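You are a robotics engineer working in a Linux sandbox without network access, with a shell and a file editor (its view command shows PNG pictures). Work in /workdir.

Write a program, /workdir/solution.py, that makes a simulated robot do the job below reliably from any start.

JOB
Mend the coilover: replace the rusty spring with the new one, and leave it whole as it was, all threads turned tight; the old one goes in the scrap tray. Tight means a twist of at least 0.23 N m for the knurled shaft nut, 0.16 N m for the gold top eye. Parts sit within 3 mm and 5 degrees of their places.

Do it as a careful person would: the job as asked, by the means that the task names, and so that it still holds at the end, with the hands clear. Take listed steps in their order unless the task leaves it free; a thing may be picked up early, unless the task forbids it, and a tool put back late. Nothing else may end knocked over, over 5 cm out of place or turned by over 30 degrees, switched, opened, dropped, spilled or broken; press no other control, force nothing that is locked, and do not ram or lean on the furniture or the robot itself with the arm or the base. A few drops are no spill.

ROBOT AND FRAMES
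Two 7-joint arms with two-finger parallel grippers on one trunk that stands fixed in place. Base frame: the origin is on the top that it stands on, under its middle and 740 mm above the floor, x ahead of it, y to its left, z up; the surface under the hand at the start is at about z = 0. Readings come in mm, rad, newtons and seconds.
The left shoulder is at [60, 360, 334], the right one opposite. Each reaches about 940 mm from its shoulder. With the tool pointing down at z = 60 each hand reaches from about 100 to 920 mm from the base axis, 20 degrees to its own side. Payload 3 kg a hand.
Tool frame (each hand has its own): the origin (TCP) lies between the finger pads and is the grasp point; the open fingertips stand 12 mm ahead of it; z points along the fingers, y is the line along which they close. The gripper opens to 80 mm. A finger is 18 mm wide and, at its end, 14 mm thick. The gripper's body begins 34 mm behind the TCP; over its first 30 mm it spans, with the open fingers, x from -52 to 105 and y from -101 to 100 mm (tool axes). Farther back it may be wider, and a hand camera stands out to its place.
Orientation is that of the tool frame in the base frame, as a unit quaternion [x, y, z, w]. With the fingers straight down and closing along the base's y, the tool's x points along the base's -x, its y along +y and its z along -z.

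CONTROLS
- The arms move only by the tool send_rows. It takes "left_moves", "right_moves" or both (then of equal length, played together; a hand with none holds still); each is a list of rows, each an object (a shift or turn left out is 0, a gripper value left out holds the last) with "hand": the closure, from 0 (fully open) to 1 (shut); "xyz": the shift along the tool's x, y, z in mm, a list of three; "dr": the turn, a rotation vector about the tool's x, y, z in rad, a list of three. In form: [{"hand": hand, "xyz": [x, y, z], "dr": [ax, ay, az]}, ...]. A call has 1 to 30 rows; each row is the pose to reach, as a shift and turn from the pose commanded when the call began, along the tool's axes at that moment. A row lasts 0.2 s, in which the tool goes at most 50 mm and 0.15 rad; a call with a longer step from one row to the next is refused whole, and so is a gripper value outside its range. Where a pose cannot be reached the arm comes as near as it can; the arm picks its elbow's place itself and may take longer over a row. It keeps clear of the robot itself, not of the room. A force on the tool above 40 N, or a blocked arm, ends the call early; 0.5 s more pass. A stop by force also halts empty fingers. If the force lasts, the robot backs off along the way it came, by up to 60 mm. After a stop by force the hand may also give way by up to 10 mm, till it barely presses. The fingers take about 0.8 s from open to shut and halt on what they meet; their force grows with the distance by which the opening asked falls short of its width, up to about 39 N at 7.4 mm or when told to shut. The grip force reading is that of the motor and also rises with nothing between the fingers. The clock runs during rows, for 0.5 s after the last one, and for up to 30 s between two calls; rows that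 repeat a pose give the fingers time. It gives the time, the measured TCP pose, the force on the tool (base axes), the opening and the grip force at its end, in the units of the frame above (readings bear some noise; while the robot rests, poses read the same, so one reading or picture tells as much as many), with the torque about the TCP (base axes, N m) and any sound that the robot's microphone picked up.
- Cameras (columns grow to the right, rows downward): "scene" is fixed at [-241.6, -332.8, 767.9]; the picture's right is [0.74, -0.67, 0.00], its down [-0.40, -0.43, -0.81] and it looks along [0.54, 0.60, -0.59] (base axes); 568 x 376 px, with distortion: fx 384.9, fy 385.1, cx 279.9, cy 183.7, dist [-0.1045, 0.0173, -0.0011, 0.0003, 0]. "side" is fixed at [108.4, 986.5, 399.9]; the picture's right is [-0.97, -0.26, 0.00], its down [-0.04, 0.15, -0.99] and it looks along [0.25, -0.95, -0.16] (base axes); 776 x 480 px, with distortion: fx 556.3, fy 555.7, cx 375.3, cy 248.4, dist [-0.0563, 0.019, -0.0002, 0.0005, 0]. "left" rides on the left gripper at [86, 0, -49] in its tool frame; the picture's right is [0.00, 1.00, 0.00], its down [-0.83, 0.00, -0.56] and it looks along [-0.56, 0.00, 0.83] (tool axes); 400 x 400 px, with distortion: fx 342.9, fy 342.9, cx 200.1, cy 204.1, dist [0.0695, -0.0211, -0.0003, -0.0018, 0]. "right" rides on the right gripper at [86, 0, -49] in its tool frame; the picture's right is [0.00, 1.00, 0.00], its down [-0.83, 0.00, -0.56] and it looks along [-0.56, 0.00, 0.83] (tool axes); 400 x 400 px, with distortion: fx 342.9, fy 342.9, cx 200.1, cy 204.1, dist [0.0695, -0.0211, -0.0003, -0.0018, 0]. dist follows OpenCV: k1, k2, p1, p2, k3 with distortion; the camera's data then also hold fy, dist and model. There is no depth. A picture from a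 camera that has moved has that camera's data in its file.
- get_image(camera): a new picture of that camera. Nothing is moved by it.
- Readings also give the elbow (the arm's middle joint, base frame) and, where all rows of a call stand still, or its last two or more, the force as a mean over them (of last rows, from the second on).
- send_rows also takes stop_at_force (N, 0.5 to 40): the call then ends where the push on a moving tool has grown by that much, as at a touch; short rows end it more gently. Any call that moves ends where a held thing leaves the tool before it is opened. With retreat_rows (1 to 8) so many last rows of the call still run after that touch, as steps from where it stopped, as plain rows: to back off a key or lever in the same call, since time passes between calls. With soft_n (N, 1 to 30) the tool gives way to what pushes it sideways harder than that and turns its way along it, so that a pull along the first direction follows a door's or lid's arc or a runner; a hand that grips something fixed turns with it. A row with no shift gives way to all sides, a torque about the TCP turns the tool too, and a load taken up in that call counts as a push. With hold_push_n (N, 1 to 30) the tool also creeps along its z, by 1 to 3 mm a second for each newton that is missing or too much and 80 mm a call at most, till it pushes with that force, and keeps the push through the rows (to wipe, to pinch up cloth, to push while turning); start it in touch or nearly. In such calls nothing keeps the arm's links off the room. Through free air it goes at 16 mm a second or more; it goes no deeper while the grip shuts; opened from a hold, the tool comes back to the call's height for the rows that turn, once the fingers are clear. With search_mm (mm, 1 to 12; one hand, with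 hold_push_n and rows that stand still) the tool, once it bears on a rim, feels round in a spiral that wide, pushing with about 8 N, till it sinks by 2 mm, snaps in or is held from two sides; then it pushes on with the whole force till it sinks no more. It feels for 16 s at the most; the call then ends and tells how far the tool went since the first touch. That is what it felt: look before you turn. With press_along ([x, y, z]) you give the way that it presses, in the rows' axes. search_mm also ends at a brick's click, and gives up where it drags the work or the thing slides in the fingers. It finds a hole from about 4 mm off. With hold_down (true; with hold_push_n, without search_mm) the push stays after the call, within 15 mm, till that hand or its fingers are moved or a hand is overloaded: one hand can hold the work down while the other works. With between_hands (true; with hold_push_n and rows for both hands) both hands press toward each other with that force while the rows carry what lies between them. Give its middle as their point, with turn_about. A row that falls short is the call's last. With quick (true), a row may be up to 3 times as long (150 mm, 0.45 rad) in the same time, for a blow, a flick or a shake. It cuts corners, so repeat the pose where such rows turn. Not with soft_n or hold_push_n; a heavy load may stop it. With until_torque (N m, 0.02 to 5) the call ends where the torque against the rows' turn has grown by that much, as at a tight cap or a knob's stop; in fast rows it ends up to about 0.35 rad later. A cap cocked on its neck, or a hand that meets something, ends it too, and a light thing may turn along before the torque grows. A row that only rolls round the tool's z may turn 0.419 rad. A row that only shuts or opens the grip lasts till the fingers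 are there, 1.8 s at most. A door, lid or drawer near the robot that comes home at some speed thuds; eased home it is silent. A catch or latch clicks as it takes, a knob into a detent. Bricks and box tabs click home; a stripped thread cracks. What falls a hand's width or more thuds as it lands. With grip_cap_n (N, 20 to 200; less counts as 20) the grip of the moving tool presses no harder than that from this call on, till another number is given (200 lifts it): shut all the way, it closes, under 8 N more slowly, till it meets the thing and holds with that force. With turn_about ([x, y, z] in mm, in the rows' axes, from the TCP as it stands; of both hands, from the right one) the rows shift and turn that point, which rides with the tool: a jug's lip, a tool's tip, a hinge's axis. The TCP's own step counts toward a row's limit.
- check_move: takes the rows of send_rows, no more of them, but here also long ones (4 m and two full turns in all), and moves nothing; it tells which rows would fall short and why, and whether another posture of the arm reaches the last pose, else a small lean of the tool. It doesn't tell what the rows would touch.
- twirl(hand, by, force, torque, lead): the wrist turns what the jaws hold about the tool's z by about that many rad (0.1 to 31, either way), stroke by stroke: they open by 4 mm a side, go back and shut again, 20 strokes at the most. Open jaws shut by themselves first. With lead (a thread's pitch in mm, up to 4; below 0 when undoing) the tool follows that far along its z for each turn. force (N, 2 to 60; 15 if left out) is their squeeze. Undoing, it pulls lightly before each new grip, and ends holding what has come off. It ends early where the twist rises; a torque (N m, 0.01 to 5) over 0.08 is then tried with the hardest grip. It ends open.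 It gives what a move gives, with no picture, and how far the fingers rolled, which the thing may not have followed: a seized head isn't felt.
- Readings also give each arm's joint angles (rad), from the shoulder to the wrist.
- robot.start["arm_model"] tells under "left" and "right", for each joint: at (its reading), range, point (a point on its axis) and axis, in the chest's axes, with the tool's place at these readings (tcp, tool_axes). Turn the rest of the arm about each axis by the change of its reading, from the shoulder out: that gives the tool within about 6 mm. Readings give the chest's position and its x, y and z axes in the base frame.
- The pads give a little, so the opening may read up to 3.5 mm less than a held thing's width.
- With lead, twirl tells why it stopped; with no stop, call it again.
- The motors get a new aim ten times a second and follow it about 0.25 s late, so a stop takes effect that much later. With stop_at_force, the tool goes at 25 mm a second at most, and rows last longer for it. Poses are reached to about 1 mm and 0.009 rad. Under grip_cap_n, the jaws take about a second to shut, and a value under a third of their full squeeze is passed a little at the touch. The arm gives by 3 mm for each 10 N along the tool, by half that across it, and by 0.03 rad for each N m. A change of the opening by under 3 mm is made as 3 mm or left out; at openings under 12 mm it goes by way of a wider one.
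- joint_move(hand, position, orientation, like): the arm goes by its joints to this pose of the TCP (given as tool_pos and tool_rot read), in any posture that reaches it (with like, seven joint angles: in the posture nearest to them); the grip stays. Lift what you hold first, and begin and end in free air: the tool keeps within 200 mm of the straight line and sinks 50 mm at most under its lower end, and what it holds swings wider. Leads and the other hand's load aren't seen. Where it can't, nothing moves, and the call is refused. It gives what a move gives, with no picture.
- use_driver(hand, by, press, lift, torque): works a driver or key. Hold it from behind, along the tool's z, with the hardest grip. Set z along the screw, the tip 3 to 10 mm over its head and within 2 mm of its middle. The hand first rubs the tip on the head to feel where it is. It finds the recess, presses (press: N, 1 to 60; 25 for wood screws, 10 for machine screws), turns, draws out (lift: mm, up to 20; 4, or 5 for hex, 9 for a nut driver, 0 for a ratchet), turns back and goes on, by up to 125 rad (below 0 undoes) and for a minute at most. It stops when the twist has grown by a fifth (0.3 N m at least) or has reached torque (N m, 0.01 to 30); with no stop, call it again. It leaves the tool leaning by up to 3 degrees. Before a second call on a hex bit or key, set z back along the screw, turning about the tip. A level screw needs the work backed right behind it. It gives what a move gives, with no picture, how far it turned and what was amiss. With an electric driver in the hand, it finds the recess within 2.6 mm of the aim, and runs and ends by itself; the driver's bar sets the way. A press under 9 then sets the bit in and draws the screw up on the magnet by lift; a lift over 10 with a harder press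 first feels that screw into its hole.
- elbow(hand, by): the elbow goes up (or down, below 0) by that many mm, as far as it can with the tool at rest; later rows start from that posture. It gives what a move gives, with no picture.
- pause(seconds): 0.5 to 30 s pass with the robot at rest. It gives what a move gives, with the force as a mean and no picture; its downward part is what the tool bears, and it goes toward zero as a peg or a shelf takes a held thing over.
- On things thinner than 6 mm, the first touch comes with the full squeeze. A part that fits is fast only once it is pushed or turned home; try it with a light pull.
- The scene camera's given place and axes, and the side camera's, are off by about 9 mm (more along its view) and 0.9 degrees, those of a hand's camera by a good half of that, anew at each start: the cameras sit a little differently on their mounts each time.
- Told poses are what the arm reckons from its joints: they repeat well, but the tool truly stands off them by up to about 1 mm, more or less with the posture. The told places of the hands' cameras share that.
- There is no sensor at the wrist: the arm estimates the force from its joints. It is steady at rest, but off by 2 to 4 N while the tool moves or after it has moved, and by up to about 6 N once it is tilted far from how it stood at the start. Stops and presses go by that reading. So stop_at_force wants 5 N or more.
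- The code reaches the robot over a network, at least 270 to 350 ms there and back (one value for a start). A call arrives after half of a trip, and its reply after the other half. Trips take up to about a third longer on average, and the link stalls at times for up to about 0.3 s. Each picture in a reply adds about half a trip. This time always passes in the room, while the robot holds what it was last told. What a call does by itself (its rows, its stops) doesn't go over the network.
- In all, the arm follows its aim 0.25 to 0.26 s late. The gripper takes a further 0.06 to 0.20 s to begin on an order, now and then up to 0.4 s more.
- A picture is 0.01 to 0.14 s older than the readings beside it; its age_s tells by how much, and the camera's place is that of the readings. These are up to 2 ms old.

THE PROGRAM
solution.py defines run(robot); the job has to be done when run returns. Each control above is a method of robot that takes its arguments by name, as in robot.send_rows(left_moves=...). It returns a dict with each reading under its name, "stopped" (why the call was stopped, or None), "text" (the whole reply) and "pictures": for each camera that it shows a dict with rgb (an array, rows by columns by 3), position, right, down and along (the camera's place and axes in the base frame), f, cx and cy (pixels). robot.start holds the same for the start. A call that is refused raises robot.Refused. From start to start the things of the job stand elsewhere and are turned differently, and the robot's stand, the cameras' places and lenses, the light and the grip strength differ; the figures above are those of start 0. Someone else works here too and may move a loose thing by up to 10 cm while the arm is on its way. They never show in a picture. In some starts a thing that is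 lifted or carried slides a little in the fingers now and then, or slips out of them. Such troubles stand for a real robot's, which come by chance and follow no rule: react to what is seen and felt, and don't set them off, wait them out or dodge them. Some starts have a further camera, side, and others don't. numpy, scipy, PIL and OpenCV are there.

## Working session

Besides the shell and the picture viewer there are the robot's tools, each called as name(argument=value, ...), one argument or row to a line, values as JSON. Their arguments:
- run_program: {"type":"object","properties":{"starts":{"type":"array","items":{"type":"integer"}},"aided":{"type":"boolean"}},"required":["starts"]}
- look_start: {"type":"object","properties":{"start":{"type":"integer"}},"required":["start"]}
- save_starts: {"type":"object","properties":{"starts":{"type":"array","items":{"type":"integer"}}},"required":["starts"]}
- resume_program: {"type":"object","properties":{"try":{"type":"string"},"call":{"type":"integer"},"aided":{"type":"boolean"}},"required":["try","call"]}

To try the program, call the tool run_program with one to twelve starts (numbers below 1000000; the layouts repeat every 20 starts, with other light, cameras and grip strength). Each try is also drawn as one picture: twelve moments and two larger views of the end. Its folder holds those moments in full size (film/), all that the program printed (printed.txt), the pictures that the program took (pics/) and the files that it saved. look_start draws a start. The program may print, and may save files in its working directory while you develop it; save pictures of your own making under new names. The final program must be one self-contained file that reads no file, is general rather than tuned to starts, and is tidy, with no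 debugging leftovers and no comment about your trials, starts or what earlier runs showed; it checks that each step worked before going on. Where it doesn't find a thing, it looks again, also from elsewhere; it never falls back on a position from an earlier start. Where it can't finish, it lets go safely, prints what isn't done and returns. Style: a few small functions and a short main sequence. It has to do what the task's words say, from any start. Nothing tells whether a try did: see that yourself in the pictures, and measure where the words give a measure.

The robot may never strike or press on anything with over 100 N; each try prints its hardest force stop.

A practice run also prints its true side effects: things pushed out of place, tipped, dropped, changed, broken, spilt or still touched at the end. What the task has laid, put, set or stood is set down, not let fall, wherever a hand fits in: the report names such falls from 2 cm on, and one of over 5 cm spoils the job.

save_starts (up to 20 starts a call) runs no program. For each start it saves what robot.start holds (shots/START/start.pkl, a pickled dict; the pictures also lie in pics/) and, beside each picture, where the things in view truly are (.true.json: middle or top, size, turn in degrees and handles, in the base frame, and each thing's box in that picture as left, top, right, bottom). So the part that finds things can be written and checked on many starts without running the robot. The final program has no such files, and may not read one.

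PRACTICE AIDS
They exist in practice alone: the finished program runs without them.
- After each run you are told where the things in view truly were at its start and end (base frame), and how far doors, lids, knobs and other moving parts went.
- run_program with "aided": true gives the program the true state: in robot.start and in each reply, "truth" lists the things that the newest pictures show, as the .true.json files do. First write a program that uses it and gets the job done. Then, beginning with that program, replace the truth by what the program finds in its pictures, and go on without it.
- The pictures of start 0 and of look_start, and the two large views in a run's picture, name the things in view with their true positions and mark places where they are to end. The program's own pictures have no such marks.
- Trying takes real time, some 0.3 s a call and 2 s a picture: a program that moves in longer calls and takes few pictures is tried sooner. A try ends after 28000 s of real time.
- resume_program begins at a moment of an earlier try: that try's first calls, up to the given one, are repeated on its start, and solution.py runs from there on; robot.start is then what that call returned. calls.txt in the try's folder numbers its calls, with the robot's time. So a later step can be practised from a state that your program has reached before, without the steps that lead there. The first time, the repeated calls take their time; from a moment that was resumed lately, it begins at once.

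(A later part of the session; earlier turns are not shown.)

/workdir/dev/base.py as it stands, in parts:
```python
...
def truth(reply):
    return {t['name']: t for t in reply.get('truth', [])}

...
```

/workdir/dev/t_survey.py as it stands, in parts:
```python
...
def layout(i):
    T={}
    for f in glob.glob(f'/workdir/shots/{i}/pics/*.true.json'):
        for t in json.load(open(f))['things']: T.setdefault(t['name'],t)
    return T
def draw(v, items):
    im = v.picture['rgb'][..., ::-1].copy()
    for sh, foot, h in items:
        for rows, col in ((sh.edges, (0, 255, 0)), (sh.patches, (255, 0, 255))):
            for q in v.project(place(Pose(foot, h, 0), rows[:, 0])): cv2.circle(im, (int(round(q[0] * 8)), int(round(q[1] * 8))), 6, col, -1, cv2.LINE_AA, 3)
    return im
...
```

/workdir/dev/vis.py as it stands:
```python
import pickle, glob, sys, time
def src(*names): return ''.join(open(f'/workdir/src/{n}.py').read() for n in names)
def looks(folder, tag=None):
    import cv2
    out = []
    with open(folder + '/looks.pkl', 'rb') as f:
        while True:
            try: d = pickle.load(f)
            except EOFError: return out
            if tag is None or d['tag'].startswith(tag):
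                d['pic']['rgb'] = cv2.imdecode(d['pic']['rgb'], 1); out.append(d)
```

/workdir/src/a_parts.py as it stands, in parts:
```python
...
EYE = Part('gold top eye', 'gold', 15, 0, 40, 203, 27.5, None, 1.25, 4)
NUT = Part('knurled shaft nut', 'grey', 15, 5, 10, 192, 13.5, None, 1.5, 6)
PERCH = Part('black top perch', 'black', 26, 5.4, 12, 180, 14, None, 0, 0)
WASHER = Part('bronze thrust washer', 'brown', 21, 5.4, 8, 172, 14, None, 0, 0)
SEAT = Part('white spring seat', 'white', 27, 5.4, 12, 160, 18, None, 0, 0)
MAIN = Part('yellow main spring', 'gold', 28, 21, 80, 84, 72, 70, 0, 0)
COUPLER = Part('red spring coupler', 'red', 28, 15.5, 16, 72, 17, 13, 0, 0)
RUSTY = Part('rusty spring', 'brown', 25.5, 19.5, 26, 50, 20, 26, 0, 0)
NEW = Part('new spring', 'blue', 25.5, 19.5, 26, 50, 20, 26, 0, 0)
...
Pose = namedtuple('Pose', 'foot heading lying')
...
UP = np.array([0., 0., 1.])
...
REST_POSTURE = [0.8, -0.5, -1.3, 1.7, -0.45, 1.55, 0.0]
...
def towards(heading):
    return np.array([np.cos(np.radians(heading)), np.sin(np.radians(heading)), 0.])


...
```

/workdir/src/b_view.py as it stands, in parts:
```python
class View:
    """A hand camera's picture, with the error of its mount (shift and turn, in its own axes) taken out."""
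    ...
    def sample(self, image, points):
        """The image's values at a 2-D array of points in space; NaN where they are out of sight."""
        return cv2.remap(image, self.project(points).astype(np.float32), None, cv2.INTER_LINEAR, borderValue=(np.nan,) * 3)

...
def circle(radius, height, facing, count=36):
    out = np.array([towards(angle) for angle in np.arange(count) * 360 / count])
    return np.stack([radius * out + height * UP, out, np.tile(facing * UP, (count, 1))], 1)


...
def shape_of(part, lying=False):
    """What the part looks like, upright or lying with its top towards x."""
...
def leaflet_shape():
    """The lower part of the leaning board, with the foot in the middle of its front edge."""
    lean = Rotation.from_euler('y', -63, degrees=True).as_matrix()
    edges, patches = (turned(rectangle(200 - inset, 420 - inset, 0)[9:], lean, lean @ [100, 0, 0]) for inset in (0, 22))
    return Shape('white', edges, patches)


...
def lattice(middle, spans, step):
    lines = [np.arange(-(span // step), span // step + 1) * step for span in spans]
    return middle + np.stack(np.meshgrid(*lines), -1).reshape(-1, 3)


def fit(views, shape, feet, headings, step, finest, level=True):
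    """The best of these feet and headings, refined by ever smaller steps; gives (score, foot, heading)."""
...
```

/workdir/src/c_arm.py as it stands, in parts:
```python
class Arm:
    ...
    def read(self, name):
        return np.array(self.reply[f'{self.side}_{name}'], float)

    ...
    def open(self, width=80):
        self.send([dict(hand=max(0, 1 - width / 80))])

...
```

```bash
cd /workdir; for d in runs/024_*; do echo "== $d"; grep -v tighten $d/log.txt | grep -E "STOP|RETRY|GAVE|Error|mended|Not done|searched" | cut -c1-200 | head -12; done
```

```text
== runs/024_start200
      STOP t866 [318.2 169.6 178.2] stopped in row 3 (right hand): it sank and bears again, or is held from two sides; the commanded pose is now t []
      STOP t907 [318.5 169.9 186. ] stopped in row 3 (right hand): it sank and bears again, or is held from two sides; the commanded pose is now t []
      STOP t947 [318.1 169.8 193.9] stopped in row 3 (right hand): it sank and bears again, or is held from two sides; the commanded pose is now t []
The coilover is mended.
== runs/024_start201
      STOP t919 [268.1  69.2 186.2] stopped in row 3 (right hand): it sank and bears again, or is held from two sides; the commanded pose is now t []
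      STOP t960 [268.3  69.6 193.6] stopped in row 3 (right hand): it sank and bears again, or is held from two sides; the commanded pose is now t []
The coilover is mended.
== runs/024_start202
      STOP t917 [367.9 -31.  185.9] stopped in row 3 (right hand): it sank and bears again, or is held from two sides; the commanded pose is now t []
The coilover is mended.
== runs/024_start203
      STOP t420 [160.1  19.6  14. ] stopped in row 13 (right hand): the force on the tool passed its limit at 40 N (the readings are from after th []
      STOP t761 [267.7 165.6  85.1] stopped in row 3 (right hand): it sank and bears again, or is held from two sides; the commanded pose is now t []
      STOP t851 [267.9 169.4 178.7] stopped in row 3 (right hand): it sank and bears again, or is held from two sides; the commanded pose is now t []
      STOP t928 [267.4 169.2 194.9] stopped in row 3 (right hand): it sank and bears again, or is held from two sides; the commanded pose is now t []
      STOP t964 [267.1 169.6 216.4] stopped in row 8 (right hand): the force on the tool passed its limit at 40 N (the readings are from after the []
   put RETRY the thread did not catch t966 r [266.7 169.9 219. ] 180/0 w29.1 g42 F[-0.2  0.3 -0.7] [([268.0, 170.0, 210.0], 179.0, 0)]
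   put RETRY the thread did not catch t1006 r [268.2 170.  219.3] 180/0 w29.1 g42 F[-1.  -0.3  0.7] [([270.0, 169.0, 210.0], 180.0, 0)]
The coilover is mended.
== runs/024_start204
   slide_on RETRY it sticks on the shaft t807 r [364.3  73.9 159.5] 90/72 w51.5 g36 F[ 0.6 -1.  -0.9] [([365.0, 75.0, 126.0], -88.0, 5)]
   put RETRY it sticks on the shaft t807 r [364.3  73.9 159.5] 90/72 w51.5 g36 F[ 0.6 -1.  -0.9] [([365.0, 75.0, 126.0], -88.0, 5)]
      STOP t900 [368.3  67.5 177.6] stopped in row 3 (right hand): it sank and bears again, or is held from two sides; the commanded pose is now t []
      STOP t926 [299.5 -59.5  61.1] stopped in row 1 (right hand): the held thing left the tool; the commanded pose is now the measured one []
   put RETRY it slipped out of the fingers t926 r [299.5 -59.5  61.1] 240/0 w0.0 g30 F[-0.3 -0.6  0. ] [([300.0, -59.0, 4.0], -118.0, 0)]
      STOP t954 [299.7 -59.7  53.9] stopped in row 2 (right hand): the held thing left the tool; the commanded pose is now the measured one []
   pick RETRY it slipped out of the fingers t954 r [299.7 -59.7  53.9] 240/0 w21.3 g0 F[0.  0.1 0. ] [([303.0, -62.0, 4.0], -116.0, 0)]
      STOP t1023 [368.6  70.5 194. ] stopped in row 3 (right hand): it sank and bears again, or is held from two sides; the commanded pose is now t []
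The coilover is mended.
== runs/024_start205
      STOP t658 [329.5 254.8 218.2] stopped in row 6 (right hand): the held thing left the tool; the commanded pose is now the measured one ['heard: thud']
   put RETRY it slipped out of the fingers t658 r [329.5 254.8 218.2] 270/20 w41.2 g0 F[-1.6 -0.4 -0.8] [([364.0, 226.0, 25.0], -53.0, 91)]
GAVE UP new spring lying Pose(foot=array([365., 224.,  -8.]), heading=-51.0, lying=True)
   pick RETRY something is in the way of the fingers t728 r [367.9 116.   74. ] 90/72 w77.8 g0 F[-2.  -2.9  2.5] [([368.0, 120.0, 62.0], -82.0, 0)]
   pick RETRY something is in the way of the fingers t745 r [368.7 116.3  74.1] 90/72 w77.8 g0 F[-1.3 -2.   0. ] [([368.0, 120.0, 62.0], -82.0, 0)]
   pick RETRY something is in the way of the fingers t762 r [368.3 116.1  74.2] 90/72 w77.8 g0 F[-1.2 -1.6  1.3] [([368.0, 120.0, 62.0], -82.0, 0)]
   pick RETRY something is in the way of the fingers t780 r [368.5 115.1  73.9] 90/72 w77.8 g0 F[-0.9 -2.2 -0.5] [([368.0, 120.0, 62.0], -82.0, 0)]
   pick RETRY something is in the way of the fingers t797 r [367.8 116.7  73.8] 90/72 w77.8 g0 F[-1.7 -2.4  2.3] [([368.0, 120.0, 62.0], -82.0, 0)]
   pick RETRY something is in the way of the fingers t815 r [368.5 117.   74. ] 90/72 w77.8 g0 F[-1.3 -0.9  1.6] [([368.0, 120.0, 62.0], -82.0, 0)]
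   pick RETRY something is in the way of the fingers t832 r [368.3 115.4  73.9] 90/72 w77.8 g0 F[-2.2 -0.9  0.8] [([368.0, 120.0, 62.0], -82.0, 0)]
      STOP t849 [367.8 116.9  74.2] stopped in row 22 (right hand): the force on the tool passed its limit at 40 N (the readings are from after th []
   pick RETRY something is in the way of the fingers t849 r [367.8 116.9  74.2] 90/72 w77.8 g0 F[ 0.6 -1.2  0.8] [([368.0, 120.0, 62.0], -82.0, 0)]
== runs/024_start206
      STOP t337 [439.  142.5  66.1] stopped in row 7 (right hand): the force on the tool passed its limit at 40 N (the readings are from after the []
   put RETRY the right arm fell short t337 r [439.  142.5  66.1] 0/1 w28.9 g38 F[-0.3 -1.6 -1.7] [([439.0, 143.0, 57.0], 0.0, 1)]
      STOP t450 [317.6 168.7 202.1] stopped in row 4 (right hand): the held thing left the tool; the commanded pose is now the measured one []
   pick RETRY it slipped out of the fingers t450 r [317.6 168.7 202.1] 270/0 w11.7 g0 F[1.4 0.  0.4] [([318.0, 170.0, 166.0], -90.0, 0)]
find new spring damper RETRY the right arm fell short t673 r [271.5 334.7 163.3] 345/20 w73.3 g0 F[ 0.6 -1.1  0. ]
find new spring damper RETRY the right arm fell short t677 r [271.5 334.8 163.2] 345/20 w73.3 g0 F[0.5 0.4 0.1]
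find new spring damper RETRY the right arm fell short t680 r [271.4 334.9 164. ] 345/20 w73.3 g0 F[ 0.4 -0.1 -1.7]
find new spring damper RETRY the right arm fell short t684 r [272.2 334.9 164.1] 345/20 w73.3 g0 F[-0.1  0.6  0.4]
find new spring damper RETRY the right arm fell short t688 r [271.2 334.7 163.5] 345/20 w73.3 g0 F[-0.7 -0.1  0.5]
find new spring damper RETRY the right arm fell short t691 r [271.2 335.3 162.4] 345/20 w73.3 g0 F[ 0.2  0.8 -0.1]
find new spring damper RETRY the right arm fell short t695 r [271.6 335.  164.2] 345/20 w73.3 g0 F[ 2.2  0.4 -0.5]
find new spring damper RETRY the right arm fell short t699 r [271.5 335.1 164.5] 345/20 w73.3 g0 F[0.6 1.3 0.3]
== runs/024_start207
      STOP t158 [370.7 219.8 235.9]  ['heard: thud']
   put RETRY nothing bears it there t179 r [380.1  79.4  21.5] 270/0 w0.0 g34 F[-1.  -0.9  1.4] [([340.0, 36.0, 9.0], -74.0, 99)]
GAVE UP gold top eye lying Pose(foot=array([340.,  36.,  -5.]), heading=-74.0, lying=True)
      STOP t725 [227.8 213.8 275.7] stopped in row 1 (right hand): the held thing left the tool; the commanded pose is now the measured one ['heard: thud']
   put RETRY it slipped out of the fingers t725 r [227.8 213.8 275.7] 90/72 w0.0 g26 F[-5.5  1.5 -0.2] [([220.0, 220.0, 101.0], -83.0, 0)]
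      STOP t755 [219.9 216.  242.2] stopped in row 3 (right hand): the held thing left the tool; the commanded pose is now the measured one []
   put RETRY it slipped out of the fingers t755 r [219.9 216.  242.2] 90/72 w16.0 g0 F[-5.4  0.5  1.1] [([218.0, 219.0, 101.0], -90.0, 0)]
      STOP t878 [220.4 214.3 110.7] stopped in row 2 (right hand): the held thing left the tool; the commanded pose is now the measured one []
   pick RETRY it slipped out of the fingers t878 r [220.4 214.3 110.7] 90/72 w26.8 g0 F[-4.3 -0.7  0.6] [([233.0, 226.0, 40.0], -82.0, 0)]
   pick RETRY something is in the way of the fingers t1033 r [361.9  60.9  12.8] 270/0 w77.9 g0 F[-1.7 -1.1  2.4] [([361.0, 60.0, 12.0], -91.0, 22)]
   pick RETRY something is in the way of the fingers t1048 r [361.6  60.3  12.8] 270/0 w77.9 g0 F[-2.4  0.9  3. ] [([361.0, 60.0, 12.0], -91.0, 22)]
   pick RETRY something is in the way of the fingers t1063 r [362.1  60.5  12.7] 270/0 w77.9 g0 F[-0.5  0.1  1.3] [([361.0, 60.0, 12.0], -91.0, 22)]
== runs/024_start208
      STOP t375 [422.1  40.3 131.5] stopped in row 6 (right hand): the force on the tool passed its limit at 40 N (the readings are from after the []
   put RETRY the right arm fell short t375 r [422.1  40.3 131.5] 330/0 w51.1 g34 F[-0.6 -1.1 -1.2] [([421.0, 41.0, 124.0], -30.0, 0)]
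      STOP t381 [417.2  32.4  56.8] stopped in row 7 (right hand): the arm was blocked; the commanded pose is now the measured one []
   put RETRY the right arm fell short t381 r [417.2  32.4  56.8] 330/0 w51.1 g35 F[ 0.3  1.1 -3.3] [([417.0, 33.0, 49.0], -30.0, 0)]
   let_go RETRY the right arm fell short t381 r [417.2  32.4  56.8] 330/0 w51.1 g35 F[ 0.3  1.1 -3.3] [([417.0, 33.0, 49.0], -30.0, 0)]
GAVE UP black top perch the right arm fell short
      STOP t504 [442.9 136.  172.7] stopped in row 6 (right hand): the force on the tool passed its limit at 40 N (the readings are from after the []
   put RETRY the right arm fell short t504 r [442.9 136.  172.7] 105/72 w52.2 g35 F[-0.7 -0.2 -4.4] [([441.0, 140.0, 142.0], -75.0, 0)]
      STOP t864 [318.2 120.5 177.7] stopped in row 3 (right hand): it sank and bears again, or is held from two sides; the commanded pose is now t []
   pick RETRY something is in the way of the fingers t889 r [381.1  14.5  25.3] 150/20 w64.1 g0 F[ 2.  -1.3 -2. ] [([382.0, 15.0, 9.0], -28.0, 15)]
   pick RETRY something is in the way of the fingers t903 r [382.2  15.7  24.9] 150/20 w64.1 g0 F[ 0.8 -1.1 -0.8] [([382.0, 15.0, 9.0], -27.0, 14)]
   pick RETRY something is in the way of the fingers t917 r [381.6  15.4  24.6] 150/20 w64.1 g0 F[ 0.   0.7 -2. ] [([382.0, 15.0, 9.0], -27.0, 13)]
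== runs/024_start209
      STOP t161 [219.5 160.1 275. ] stopped in row 13 (right hand): the held thing left the tool; the commanded pose is now the measured one ['heard: thud']
   put RETRY it slipped out of the fingers t161 r [219.5 160.1 275. ] 270/0 w0.0 g36 F[-0.4  0.4  1.5] [([228.0, 152.0, 50.0], -83.0, 0)]
      STOP t449 [318.   69.4 204.7] stopped in row 5 (right hand): the held thing left the tool; the commanded pose is now the measured one []
   pick RETRY it slipped out of the fingers t449 r [318.   69.4 204.7] 270/0 w9.4 g47 F[-3.4 -0.6  1.4] [([318.0, 70.0, 166.0], -90.0, 0)]
      STOP t516 [440.5  76.7 145.2] stopped in row 5 (right hand): the held thing left the tool; the commanded pose is now the measured one ['heard: thud']
   put RETRY it slipped out of the fingers t516 r [440.5  76.7 145.2] 105/72 w10.9 g0 F[-0.8  0.3  2.7] [([339.0, 352.0, 38.0], -137.0, 77)]
GAVE UP yellow main spring lying Pose(foot=array([330., 372.,  -8.]), heading=-165.0, lying=True)
KeyError: Part(name='yellow main spring', colour='gold', radius=28, bore=21, height=80, level=84, hold=72, side_hold=70, pitch=0, turns=0)
== runs/024_start210
   put RETRY the right arm fell short t622 r [ 258.5 -231.7  251.3] 315/20 w49.4 g41 F[-2.4  1.1  0.2] [([260.0, -234.0, 244.0], -45.0, 20)]
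   put RETRY the right arm fell short t659 r [ 255.6 -231.6  251.6] 315/20 w52.1 g41 F[-1.4  0.4 -0.3] [([258.0, -234.0, 245.0], -61.0, 20)]
   put RETRY the right arm fell short t696 r [ 258.  -232.6  252.8] 315/20 w50.2 g41 F[-0.3 -0.3  0.5] [([260.0, -234.0, 247.0], -79.0, 20)]
   put RETRY the right arm fell short t731 r [ 256.5 -232.6  252.8] 315/20 w51.7 g41 F[-0.5  0.2  0.5] [([258.0, -234.0, 246.0], -95.0, 20)]
   put RETRY the right arm fell short t766 r [ 258.  -232.1  251.8] 315/20 w51.3 g40 F[1.  0.7 0. ] [([260.0, -234.0, 245.0], -109.0, 20)]
   put RETRY the right arm fell short t802 r [ 257.4 -232.4  252.9] 315/20 w50.5 g41 F[ 0.6  1.3 -0.1] [([259.0, -234.0, 247.0], -123.0, 20)]
   put RETRY the right arm fell short t839 r [ 256.4 -232.7  253.9] 315/20 w52.1 g41 F[ 0.1  0.7 -0.1] [([259.0, -235.0, 248.0], -136.0, 20)]
   put RETRY the right arm fell short t874 r [ 259.  -232.8  253.2] 315/20 w49.4 g41 F[ 0.2  0.5 -0.1] [([261.0, -235.0, 247.0], -152.0, 20)]
   put RETRY the right arm fell short t911 r [ 258.3 -232.1  254.1] 315/20 w52.1 g41 F[0.  1.  1.2] [([260.0, -233.0, 248.0], -167.0, 20)]
   put RETRY the right arm fell short t949 r [ 258.4 -233.7  254.4] 315/20 w50.5 g40 F[-1.4  0.2  0.2] [([261.0, -236.0, 248.0], 178.0, 20)]
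   put RETRY the right arm fell short t986 r [ 256.9 -231.8  253.3] 315/20 w51.7 g41 F[-1.3 -0.1  0.4] [([258.0, -233.0, 247.0], 162.0, 20)]
   put RETRY the right arm fell short t1023 r [ 257.  -231.5  253. ] 315/20 w51.7 g41 F[-1.8  0.9 -0.2] [([259.0, -234.0, 247.0], 148.0, 20)]
== runs/024_start211
      STOP t477 [368.4 115.6 189. ] stopped in row 6 (right hand): the held thing left the tool; the commanded pose is now the measured one []
   pick RETRY it slipped out of the fingers t477 r [368.4 115.6 189. ] 90/72 w10.7 g0 F[ 1.9  0.8 -2.2] [([369.0, 119.0, 124.0], -88.0, 0)]
      STOP t590 [368.2 115.6  99.3] stopped in row 4 (right hand): the held thing left the tool; the commanded pose is now the measured one []
   pick RETRY it slipped out of the fingers t590 r [368.2 115.6  99.3] 90/72 w29.8 g47 F[ 2.2  1.  -1.6] [([368.0, 120.0, 63.0], -90.0, 0)]
      STOP t619 [230.2 115.7 275.3] stopped in row 5 (right hand): the held thing left the tool; the commanded pose is now the measured one ['heard: thud, thud']
   put RETRY it slipped out of the fingers t619 r [230.2 115.7 275.3] 90/72 w0.0 g34 F[ 1.7  0.1 -3.2] [([288.0, -41.0, 25.0], -63.0, 11)]
   put RETRY nothing bears it there t666 r [219.  119.9 102.6] 270/0 w50.2 g46 F[ 1.   0.7 -1.1] [([219.0, 120.0, 106.0], -135.0, 9)]
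   put RETRY nothing bears it there t674 r [220.1 119.9 101.5] 270/1 w50.2 g47 F[ 1.   0.4 -2.1] [([220.0, 121.0, 105.0], -135.0, 8)]
   let_go RETRY nothing bears it there t674 r [220.1 119.9 101.5] 270/1 w50.2 g47 F[ 1.   0.4 -2.1] [([220.0, 121.0, 105.0], -135.0, 8)]
GAVE UP rusty spring nothing bears it there
      STOP t907 [218.8 119.7 173.5] stopped in row 2 (right hand): the held thing left the tool; the commanded pose is now the measured one []
   pick RETRY it slipped out of the fingers t907 r [218.8 119.7 173.5] 270/0 w32.5 g0 F[ 0.1  1.5 -1.8] [([218.0, 123.0, 127.0], -163.0, 0)]
```

```bash
cd /workdir
for s in 200 201 202 203 204 205 208 210; do python3 - $s <<'E'
import sys,re
L=open(f'/workdir/runs/024_start{sys.argv[1]}/log.txt').read().split('\n')
g=re.search(r' g(\d+) ', [l for l in L if l.startswith('   pick')][0]).group(1)
for key in ('knurled','gold'):
    rows=[re.search(r'yaw (\d+) Mz (\S+) w (\S+) \[(\S*)\]',l).groups() for l in L if 'tighten '+key in l][:24]
    print(sys.argv[1],'g'+g,key[:4],rows and rows[0][0],' '.join(f"{float(m):.2f}/{(float(y)%360 if y else -1):.0f}"+(f"/{w}" if key=='gold' else '') for h,m,w,y in (rows[:14]+rows[15::4])))
E
done; python3 - <<'E'
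import sys; sys.path.insert(0,'/workdir/dev')
from t_survey import *
for s in range(200,212):
    L=looks(f'/workdir/runs/024_start{s}','survey')[:3]; V=[View(l['pic'],np.zeros(6)) for l in L]
    T={}; [T.update(l['truth']) for l in L]; T={**layout(s%20),**T}
    lf = fit(V, leaflet_shape(), lattice([480, 200, 0], (160, 320, 0), 8), np.arange(-24, 25, 3), 8, 3)
    print(s,'%.2f'%lf[0],lf[1],lf[2], 'leaflet' in T and ((lf[1] + 96 * towards(lf[2]))[:2] - T['leaflet']['centre'][:2], lf[2] - 90 - T['leaflet']['yaw']))
E
```

```text
200 g39 knur 289 0.23/289 0.22/285 0.29/281 0.37/278 0.33/275 0.38/271 0.51/268 0.64/266 0.57/266 0.50/266 0.42/265 0.35/265 0.26/265 0.19/265 0.43/265 0.39/264 0.08/264
200 g39 gold 289 0.08/289/13.8 0.00/285/13.8 -0.06/281/13.8 0.04/277/13.8 0.13/274/13.8 0.06/270/13.8 0.39/269/14.0 0.38/269/14.6 0.65/269/15.4 0.84/269/16.5
201 g40 knur 289 0.11/290 0.12/286 -0.04/282 0.15/278 0.15/275 0.15/271 0.44/268 0.55/265 0.39/265 0.15/264 0.13/264 0.19/264 0.10/264 0.04/264 0.09/264 0.28/263 -0.29/263
201 g40 gold 289 -0.08/289/13.8 0.02/285/13.8 0.17/280/13.8 0.19/277/13.8 0.21/273/13.8 0.13/269/13.8 0.36/269/14.0 0.49/269/14.6 0.59/269/15.4 0.85/269/16.5
202 g34 knur 289 0.13/288 0.16/284 -0.04/281 0.21/277 0.16/274 0.37/271 0.52/268 0.38/265 0.56/265 0.42/265 0.35/264 0.28/264 0.27/264 0.18/264 0.35/264 0.36/263 0.15/263
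202 g34 gold 289 0.19/288/13.6 0.27/284/13.9 0.19/281/13.6 0.19/277/13.6 0.32/273/13.6 0.43/269/13.6 0.48/269/13.9 0.68/269/14.6 0.91/269/15.3 1.02/269/16.7
203 g42 knur 289 -0.04/288 -0.02/284 0.04/281 0.01/277 0.12/274 0.25/271 0.42/267 0.45/265 0.35/264 0.29/264 0.23/264 0.06/264 -0.05/263 -0.09/263 0.18/263 0.37/262 -0.08/262
203 g42 gold 289 0.03/288/13.7 0.04/284/13.7 0.09/281/13.7 0.13/277/13.7 0.14/273/13.7 0.08/270/13.7 0.31/268/13.7 0.47/268/14.3 0.56/268/15.1 0.73/268/15.7 1.01/268/17.1
204 g38 knur 289 0.12/288 0.14/284 0.17/281 0.28/277 0.34/274 0.48/271 0.52/268 0.71/266 0.53/265 0.53/265 0.37/265 0.38/265 0.25/265 0.20/265 0.14/265 0.41/264 -0.08/263
204 g38 gold 289 0.08/289/13.8 0.11/285/13.8 0.18/281/13.8 0.28/277/13.8 0.23/273/13.8 0.28/270/13.8 0.36/267/13.8 0.48/267/14.1 0.62/267/14.7 0.79/267/15.7 0.95/267/16.8
205 g38 knur 289 0.11/288 0.30/284 0.27/280 0.21/277 0.36/273 0.35/269 0.85/268 0.64/268 0.49/268 0.49/268 0.35/268 0.36/268 0.23/268 0.12/268 0.93/268 0.36/268 0.41/268
205 g38 gold [] 
208 g35 knur 289 0.06/289 0.08/285 0.09/281 0.22/278 0.27/274 0.31/270 0.58/268 0.48/268 0.49/268 0.41/268 0.27/268 0.18/268 0.00/268 -0.08/268 0.42/268 0.29/268 0.19/268
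208 g35 gold 289 0.10/289/13.7 0.25/285/13.7 0.21/281/13.7 0.21/278/13.7 0.23/274/13.7 0.30/270/13.7 0.30/269/14.0 0.45/269/14.4 0.65/269/15.1 0.87/269/16.2
210 g40 knur 289 -0.05/288 -0.03/285 0.11/281 0.15/277 0.19/274 0.20/270 0.24/266 0.45/266 0.41/266 0.54/266 0.22/266 0.09/266 0.06/266 -0.06/266 0.30/266 0.22/266 -0.02/266
210 g40 gold 288 -0.08/288/13.7 0.21/284/13.7 0.10/280/13.7 0.03/277/13.7 0.05/273/13.7 0.19/269/13.7 0.42/269/14.1 0.47/269/14.4 0.58/269/15.2 1.05/269/16.3
200 0.88 [508.5 238.5   0. ] -3.375 False
201 0.86 [416.5 108.5   0. ] 9.5625 False
202 0.92 [531.5  94.    0. ] 5.0625 (array([ 3.1, -5.5]), np.float64(0.0625))
203 0.85 [458.5 524.    0. ] -3.5625 (array([  8.3, 130. ]), np.float64(1.4375))
204 0.82 [482.5 368.    0. ] -13.3125 (array([ 0.9, -4.1]), np.float64(-0.3125))
205 0.86 [451. 400.   0.] 0.1875 (array([1. , 0.3]), np.float64(0.1875))
206 0.70 [487. 431.   0.] -4.125 False
207 0.95 [486.5 257.5   0. ] 14.8125 (array([5.3, 5. ]), np.float64(0.8125))
208 0.70 [417.5 462.5   0. ] -6.9375 (array([  5.8, 131.9]), np.float64(1.0625))
209 0.82 [434. 492.   0.] 7.6875 False
210 0.89 [448.5 317.5   0. ] 4.3125 (array([7.2, 2.7]), np.float64(0.3125))
211 0.89 [462.5 204.    0. ] 8.625 (array([3.4, 5.4]), np.float64(-0.375))
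```

```bash
cd /workdir; sed -n '2,14p' runs/024_start207/log.txt | grep -v "close shift" | cut -c1-170; grep -n -B6 -A3 "t964" runs/024_start203/log.txt | cut -c1-170; cd dev; cat > t_slide.py <<'E'
from vis import *
import numpy as np
np.set_printoptions(precision=0, suppress=True)
for s in sys.argv[1:]:
    out = []
    for l in looks(s):
        k, _, name = l['tag'].partition(' ')
        if k in ('held', 'over') and name in l['truth']:
            t = l['truth'][name]; d = t['centre'] - l['pos']; x = l['rot'][:, 0] * [1, 1, 0]; x /= np.linalg.norm(x)
            out.append(f"{k[0]}:{name.split()[-1][:3] if 'spring' not in name.split()[-1] else name[:3]} {d @ x:.0f},{d[2]:.0f}" + (f",T{t['tilt']}" if t['tilt'] > 2 else ''))
    print(s[-3:], ' '.join(out[:27]))
E
python3 t_slide.py ../runs/024_start20{0,3,4,5,6,7,9} ../runs/024_start211
```

```text
find gold top eye table (array([368., 220., 203.]), -90, False) t43 r [370.8 220.9 388.2] 270/0 w79.9 g0 F[-1.6 -0.2  1.1]
      STOP t158 [370.7 219.8 235.9]  ['heard: thud']
   unscrew  t167 r [370.9 219.7 239.5] 0/0 w0.0 g34 F[-3.6 -1.2  1.5] [([340.0, 36.0, 9.0], -74.0, 99)]
   pick  t169 r [370.5 219.8 297.1] 0/0 w0.0 g34 F[-2.4 -0.1  1.7] [([340.0, 36.0, 9.0], -74.0, 99)]
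   put RETRY nothing bears it there t179 r [380.1  79.4  21.5] 270/0 w0.0 g34 F[-1.  -0.9  1.4] [([340.0, 36.0, 9.0], -74.0, 99)]
gold top eye: nothing bears it there
   let_go  t182 r [380.2  78.4  61.4] 270/0 w46.1 g0 F[-1.6 -1.   1.2] [([340.0, 36.0, 9.0], -74.0, 99)]
GAVE UP gold top eye lying Pose(foot=array([340.,  36.,  -5.]), heading=-74.0, lying=True)
find knurled shaft nut table (array([368., 220., 192.]), -90, False) t193 r [370.1 220.4 347.7] 270/0 w79.9 g0 F[-1.4 -0.5  1.4]
   unscrew  t355 r [369.  220.1 217. ] 1/1 w29.0 g44 F[-6.8 -0.6 -0.7] [([370.0, 220.0, 209.0], 1.0, 1)]
83-   slide_on  t929 r [267.5 169.3 194.9] 270/0 w51.0 g43 F[-1.3  1.3  2.1] [([268.0, 170.0, 186.0], -90.0, 0)]
84-   put  t930 r [267.5 169.3 194.8] 270/0 w73.9 g0 F[-1.3  1.3  1.7] [([268.0, 170.0, 186.0], -90.0, 0)]
85-find black top perch damper (array([268., 170., 180.]), -90, False) t934 r [268.1 169.6 336.6] 270/0 w73.9 g0 F[-1.4 -0.1 -0.1]
86-find knurled shaft nut damper (array([160., 120.,   0.]), -150, False) t942 r [159.9 119.7 155.1] 210/0 w73.9 g0 F[ 1.2  0.8 -1.4]
87-   pick  t954 r [160.3 119.3  53.6] 210/0 w29.1 g42 F[ 1.2  0.3 -0.1] [([161.0, 119.0, 45.0], -150.0, 0)]
88-      over [268.3 170.1 232. ] [([269.0, 169.0, 223.0], 0)]
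89:      STOP t964 [267.1 169.6 216.4] stopped in row 8 (right hand): the force on the tool passed its limit at 40 N (the readings are from after the []
90:   slide_on  t964 r [267.1 169.6 216.4] 270/0 w29.1 g42 F[ 0.2  0.8 -0.1] [([268.0, 170.0, 208.0], -91.0, 0)]
91-   put RETRY the thread did not catch t966 r [266.7 169.9 219. ] 180/0 w29.1 g42 F[-0.2  0.3 -0.7] [([268.0, 170.0, 210.0], 179.0, 0)]
92-knurled shaft nut: the thread did not catch
93-   put  t977 r [159.5 120.2  13.5] 210/0 w52.1 g0 F[-0.7  1.   0.5] [([161.0, 120.0, 5.0], -151.0, 0)]
200 h:eye 0,-7 h:nut 0,-9 h:per 1,-8 h:was 1,-10 h:sea -1,-12 h:yel 4,-31 h:cou 4,-6 h:rus 4,-14 h:rus -0,-7 h:new -1,-6 h:new 3,-13 o:new 3,-12 h:cou 4,-5 o:cou 4,-4 h:yel 4,-30 o:yel 5,-30 h:sea -0,-13 o:sea -0,-12 h:was -0,-10 o:was 0,-10 h:per -1,-8 o:per -0,-8 h:nut 0,-8 o:nut -0,-7 h:eye -0,-7 o:eye -0,-9
203 h:eye 2,-8 h:nut 1,-9 h:per 0,-8 h:was 1,-10 h:sea 1,-12 h:yel 4,-31 h:cou 4,-6 h:rus 4,-13 h:rus -0,-8 h:new -2,-6 h:new 3,-13 o:new 3,-13 h:cou 4,-6 o:cou 5,-5 h:yel 4,-30 o:yel 4,-30 h:sea -1,-13 o:sea -1,-12 h:was 0,-10 o:was 1,-10 h:per -0,-9 o:per -1,-9 h:nut -0,-8 o:nut 1,-9 h:nut 0,-9 o:nut 1,-9 h:nut -1,-9
204 h:eye -0,-7 h:nut 0,-9 h:per -1,-9 h:was -1,-10 h:sea -1,-12 h:yel 3,-30 h:cou 4,-4 h:rus 4,-13 h:rus -1,-7 h:new -1,-8 h:new 3,-12 o:new 5,-12 h:cou 4,-6 o:cou 5,-5 h:yel 4,-30 o:yel 3,-33,T3 h:yel 3,-30 o:yel 3,-30 h:sea -1,-12 o:sea -2,-12 h:was -0,-50 h:was -0,-10 o:was -0,-10 h:per 1,-9 o:per 0,-8 h:nut -0,-9 o:nut -1,-9
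205 h:eye 1,-8 h:nut 0,-8 h:per 0,-8 h:was -1,-10 h:sea -0,-12 h:yel 3,-34 h:cou 3,-6 h:rus 4,-13 h:rus -0,-7 h:new -0,-8 h:cou 4,-4 o:cou 4,-6 h:yel 4,-30 o:yel 4,-30 h:yel 3,-29 o:yel 3,-29 h:yel 4,-30 o:yel 4,-30 h:yel 3,-30 o:yel 3,-30 h:yel 3,-30 o:yel 3,-30 h:yel 5,-30 o:yel 6,-30 h:yel 3,-30 o:yel 3,-30 h:yel 4,-31
206 h:eye -1,-6 h:nut 0,-8 h:per -1,-9 h:was -0,-10 h:sea -0,-12 h:yel 4,-31 h:cou 3,-5,T4 h:rus 4,-15 h:rus -0,-7 h:cou 4,-5 o:cou 3,-5 h:yel 4,-29 o:yel 4,-29 h:yel 3,-30 o:yel 3,-30 h:yel 3,-31 o:yel 4,-30 h:yel 4,-31 o:yel 3,-30 h:yel 5,-30 o:yel 4,-30 h:yel 3,-29 o:yel 4,-29 h:yel 5,-30 o:yel 4,-29 h:yel 4,-30 o:yel 4,-30
207 h:eye -32,-288,T99 h:nut 0,-7 h:per 1,-8 h:was 0,-10 h:sea -0,-11 h:yel 3,-31 h:cou 4,-6 h:rus 4,-13 h:rus -0,-7 h:new 0,-7 h:new 3,-13 h:new 2,-13 h:new 3,-13 o:new 3,-13 h:cou 4,-6 o:cou 4,-4 h:yel 0,-32 h:yel 4,-31 o:yel 4,-31 h:yel 2,-30 o:yel 2,-30 h:sea 0,-1,T23 o:sea 1,-0,T23 h:was -1,-8 o:was -1,-10 h:was 1,-10 o:was 1,-9
209 h:eye 1,-8 h:nut 1,-10 h:per -1,-8 h:was -1,-10 h:sea -1,-13 h:yel 4,-30
211 h:eye 0,-8 h:nut -1,-8 h:per 1,-9 h:was 0,-9 h:sea 2,-12 h:yel 5,-31 h:cou 2,-4 h:rus 4,-17 h:rus 1,3,T17 h:new 1,-7 h:new 1,-7 h:new -1,-6 h:new 0,-7 h:new 0,-6 h:new 1,-7 h:new 1,-8 h:new -0,-8 h:new -0,-6 h:new 0,-8 h:cou 4,-5 o:cou 4,-5 h:yel 4,-30 o:yel 4,-30 h:yel 5,-30 o:yel 4,-29 h:yel -1,-32 h:yel 5,-30
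```

```bash
cd /workdir/dev; cat > t_calib.py <<'E'
from vis import *
from t_survey import layout, draw
exec(src('a_parts', 'b_view'))
np.set_printoptions(precision=1, suppress=True, linewidth=200)
ims = []
for run in sys.argv[1:]:
    T = layout(int(run.split('start')[1]) % 20); ax = np.r_[T['gold top eye']['centre'][:2], 0.]
    L = looks(run, 'survey')[-8:]; err = looks(run, 'look')[0]['err']; V = [View(l['pic'], err) for l in L]
    sh = shape_of(PERCH); out = []
    for v in V:
        s, foot, _ = fit([v], sh, lattice(ax + 180 * UP, (6, 6, 0), 2), [0], 2, 0.5)
        out.append('%.2f%s' % (s, (foot - ax)[:2])); ims.append(draw(v, [(sh, foot, 0)]))
    print(run[-3:], *out)
cv2.imwrite('/workdir/m.png', np.vstack([np.hstack([cv2.resize(i[60:330,60:340], None, fx=1.4, fy=1.4) for i in ims[k:k + 4]]) for k in (0, 4)]))
E
python3 t_calib.py ../runs/024_start207 ../runs/021_start{114,5,116} ../runs/024_start20{0,1,2,3,4}; grep -h -A0 "unscrew" ../runs/024_start207/log.txt | cut -c1-150
```

```text
207 0.54[ 0.4 -2. ] 0.58[-0.4 -0.4] 0.57[4.4 0.2] 0.50[0.1 0.8] 0.47[2.5 2.2] 0.42[ 2.6 -2. ] 0.56[2.8 0.8] 0.53[ 2.8 -2.5]
114 0.46[-1.1 -3.1] 0.41[-4.2 -2. ] 0.47[ 2.5 -1.1] 0.47[ 1.8 -3.2] 0.41[-2.2 -6.8] 0.38[ 0.2 -1.9] 0.42[-1.9 -2.9] 0.43[-1.4 -3.6]
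rt5 0.51[-0.8 -2.8] 0.51[-1.2 -1.5] 0.50[ 0.8 -1.4] 0.52[-0.2 -2.5] 0.45[-1.1 -2.4] 0.37[-0.1  0.2] 0.50[-0.1 -2.2] 0.50[-0.2 -2.5]
116 0.50[-2.8 -1.5] 0.52[-3.8 -0.4] 0.48[ 0.  -0.6] 0.54[-1.2 -1.4] 0.45[-2.1 -1.6] 0.36[-1.9  0.4] 0.50[-1.4  0. ] 0.46[-1.6 -1.5]
200 0.56[ 0.8 -0.2] 0.61[0.2 0.6] 0.60[1.5 0.5] 0.54[ 0.8 -0.1] 0.48[0.1 0.4] 0.46[0.8 2.9] 0.60[1.1 2.6] 0.54[1.2 0.2]
201 0.45[ 1.  -3.1] 0.43[-1.6 -3. ] 0.46[ 1.6 -0.5] 0.46[ 0.4 -2.8] 0.35[1.2 1.1] 0.31[ 1.5 -1. ] 0.42[ 0.  -1.2] 0.37[ 0.5 -2.1]
202 0.55[-1.2 -1.9] 0.59[-1.6 -0.6] 0.57[ 1.2 -0.5] 0.56[ 0.5 -1.2] 0.48[0.2 2.2] 0.42[-1.   2.5] 0.56[-0.4 -2.2] 0.51[-0.4  1.2]
203 0.54[ 0.9 -1.9] 0.58[0.6 0. ] 0.58[ 0.5 -0.2] 0.52[ 0.5 -0.2] 0.45[0.5 2.6] 0.42[0.6 2.4] 0.48[0.5 0.8] 0.48[0.2 0.1]
204 0.55[ 0.1 -2.4] 0.58[-0.9 -1.1] 0.51[-0.4 -1.2] 0.54[ 1.6 -1.5] 0.48[1.8 1.8] 0.45[0.2 1.6] 0.60[ 1.  -0.6] 0.52[0.6 0.1]
   unscrew  t167 r [370.9 219.7 239.5] 0/0 w0.0 g34 F[-3.6 -1.2  1.5] [([340.0, 36.0, 9.0], -74.0, 99)]
--
   unscrew  t355 r [369.  220.1 217. ] 1/1 w29.0 g44 F[-6.8 -0.6 -0.7] [([370.0, 220.0, 209.0], 1.0, 1)]
```

View /workdir/m.png

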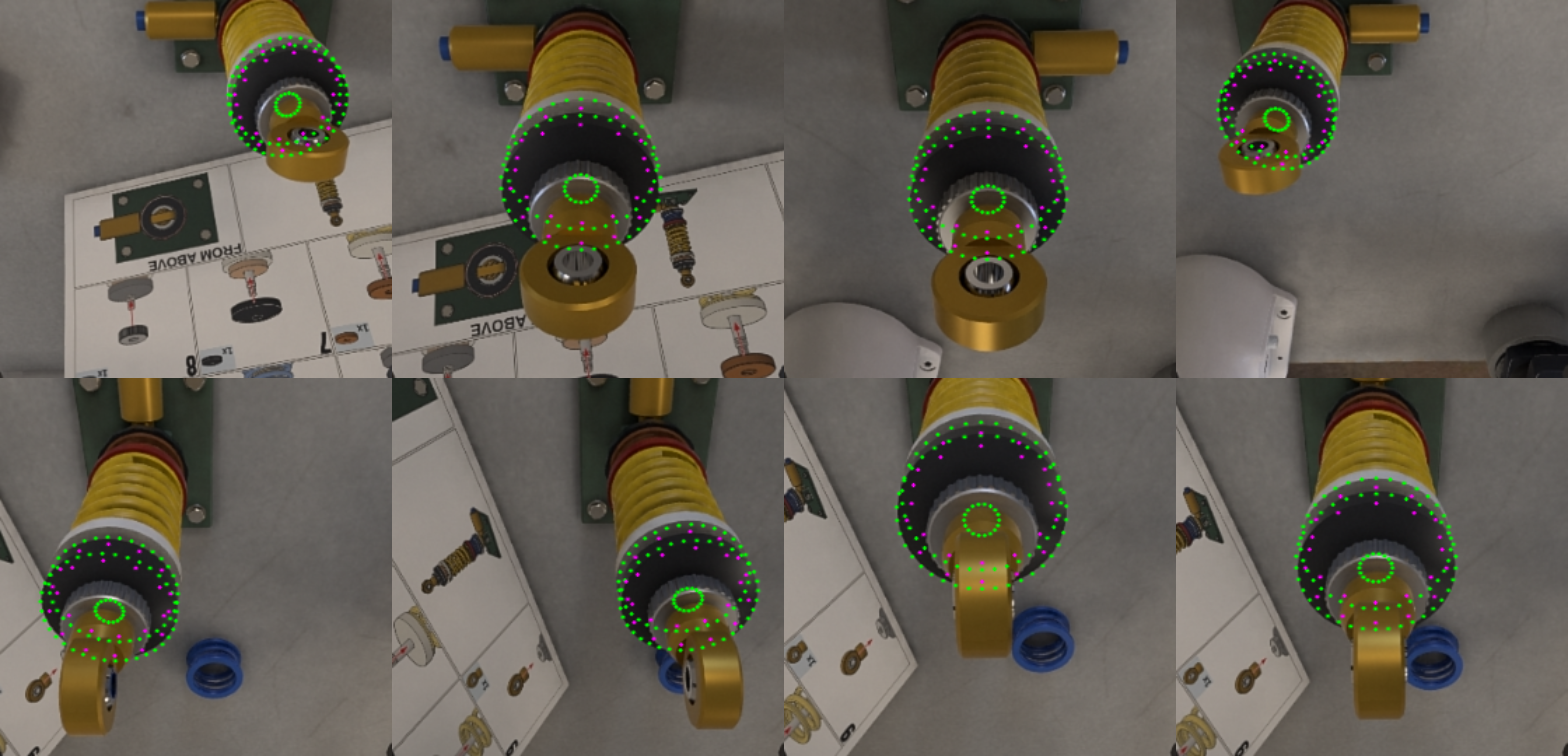

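```bash
cd /workdir; cp -r src src_v1
cd dev; cat > t_col.py <<'E'
from vis import *
exec(''.join(open(f'/workdir/src_v1/{n}.py').read() for n in ('a_parts', 'b_view')))
np.set_printoptions(precision=2, suppress=True, linewidth=200)
P = {p.name: p for p in (EYE, NUT, PERCH, WASHER, SEAT, MAIN, COUPLER, RUSTY, NEW)}; S = {n: [] for n in P}
for run in sorted(glob.glob('../runs/024_*')):
    seen = {}
    for l in looks(run, 'look')[::2]:
        n = l['tag'][5:]; t = l['truth'].get(n)
        if not t or t['tilt'] > 3 or seen.get(n, 0) > 3: continue
        if t['centre'][2] > 50 and n not in ('red spring coupler', 'rusty spring', 'new spring'): continue
        seen[n] = seen.get(n, 0) + 1
        p = P[n]; v = View(l['pic'], l['err']); foot = np.array(t['centre']) - p.height / 2 * UP
        pts = circle(p.radius - 3.2, p.height - (4 if p is COUPLER else 0), 1, 24)[:, 0] if p is not EYE else np.array([[0, 0, 39], [2, 2, 39], [-2, -2, 39], [0, 0, 35]])
        S[n].append(np.nanmedian(v.sample(v.hsv + 0 * v.rgb, (foot + pts)[None])[0], axis=0))
for n, s in S.items(): print(n[:14].ljust(14), len(s), *np.nanpercentile(s, [0, 5, 50, 95, 100], axis=0).T)
E
python3 t_col.py 2>&1 | grep -v Warn
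```

```text
  S[n].append(np.nanmedian(v.sample(v.hsv + 0 * v.rgb, (foot + pts)[None])[0], axis=0))
gold top eye   23 [41.11 41.19 41.85 42.52 42.76] [0.71 0.71 0.74 0.75 0.76] [0.98 1.02 1.07 1.25 1.35]
knurled shaft  29 [ 24.19  24.51  33.   155.94 241.95] [0.01 0.02 0.05 0.09 0.09] [0.91 0.92 1.03 1.32 1.37]
black top perc 21 [ 65.34 144.14 224.06 230.71 230.88] [0.03 0.03 0.05 0.06 0.07] [0.29 0.29 0.36 0.4  0.41]
bronze thrust  29 [27.81 27.95 28.26 28.77 28.88] [0.62 0.63 0.64 0.68 0.68] [0.81 0.83 0.97 1.35 1.46]
white spring s 23 [39.15 39.67 42.92 48.3  50.71] [0.05 0.05 0.07 0.07 0.08] [1.4  1.4  1.56 1.68 1.69]
yellow main sp 29 [40.9  45.39 46.34 47.57 48.06] [0.19 0.31 0.66 0.83 0.84] [0.93 0.96 1.31 1.61 1.64]
red spring cou 45 [ 0.76  1.19  2.5  23.13 41.76] [0.65 0.66 0.73 0.75 0.75] [0.5  0.6  0.89 1.01 1.04]
rusty spring   42 [21.97 22.56 23.21 35.51 36.25] [0.6  0.62 0.65 0.7  0.71] [0.48 0.52 0.75 0.83 0.92]
new spring     32 [ 43.51  44.21 221.6  223.67 224.39] [0.54 0.56 0.65 0.72 0.75] [0.69 0.73 1.03 1.29 1.3 ]
```

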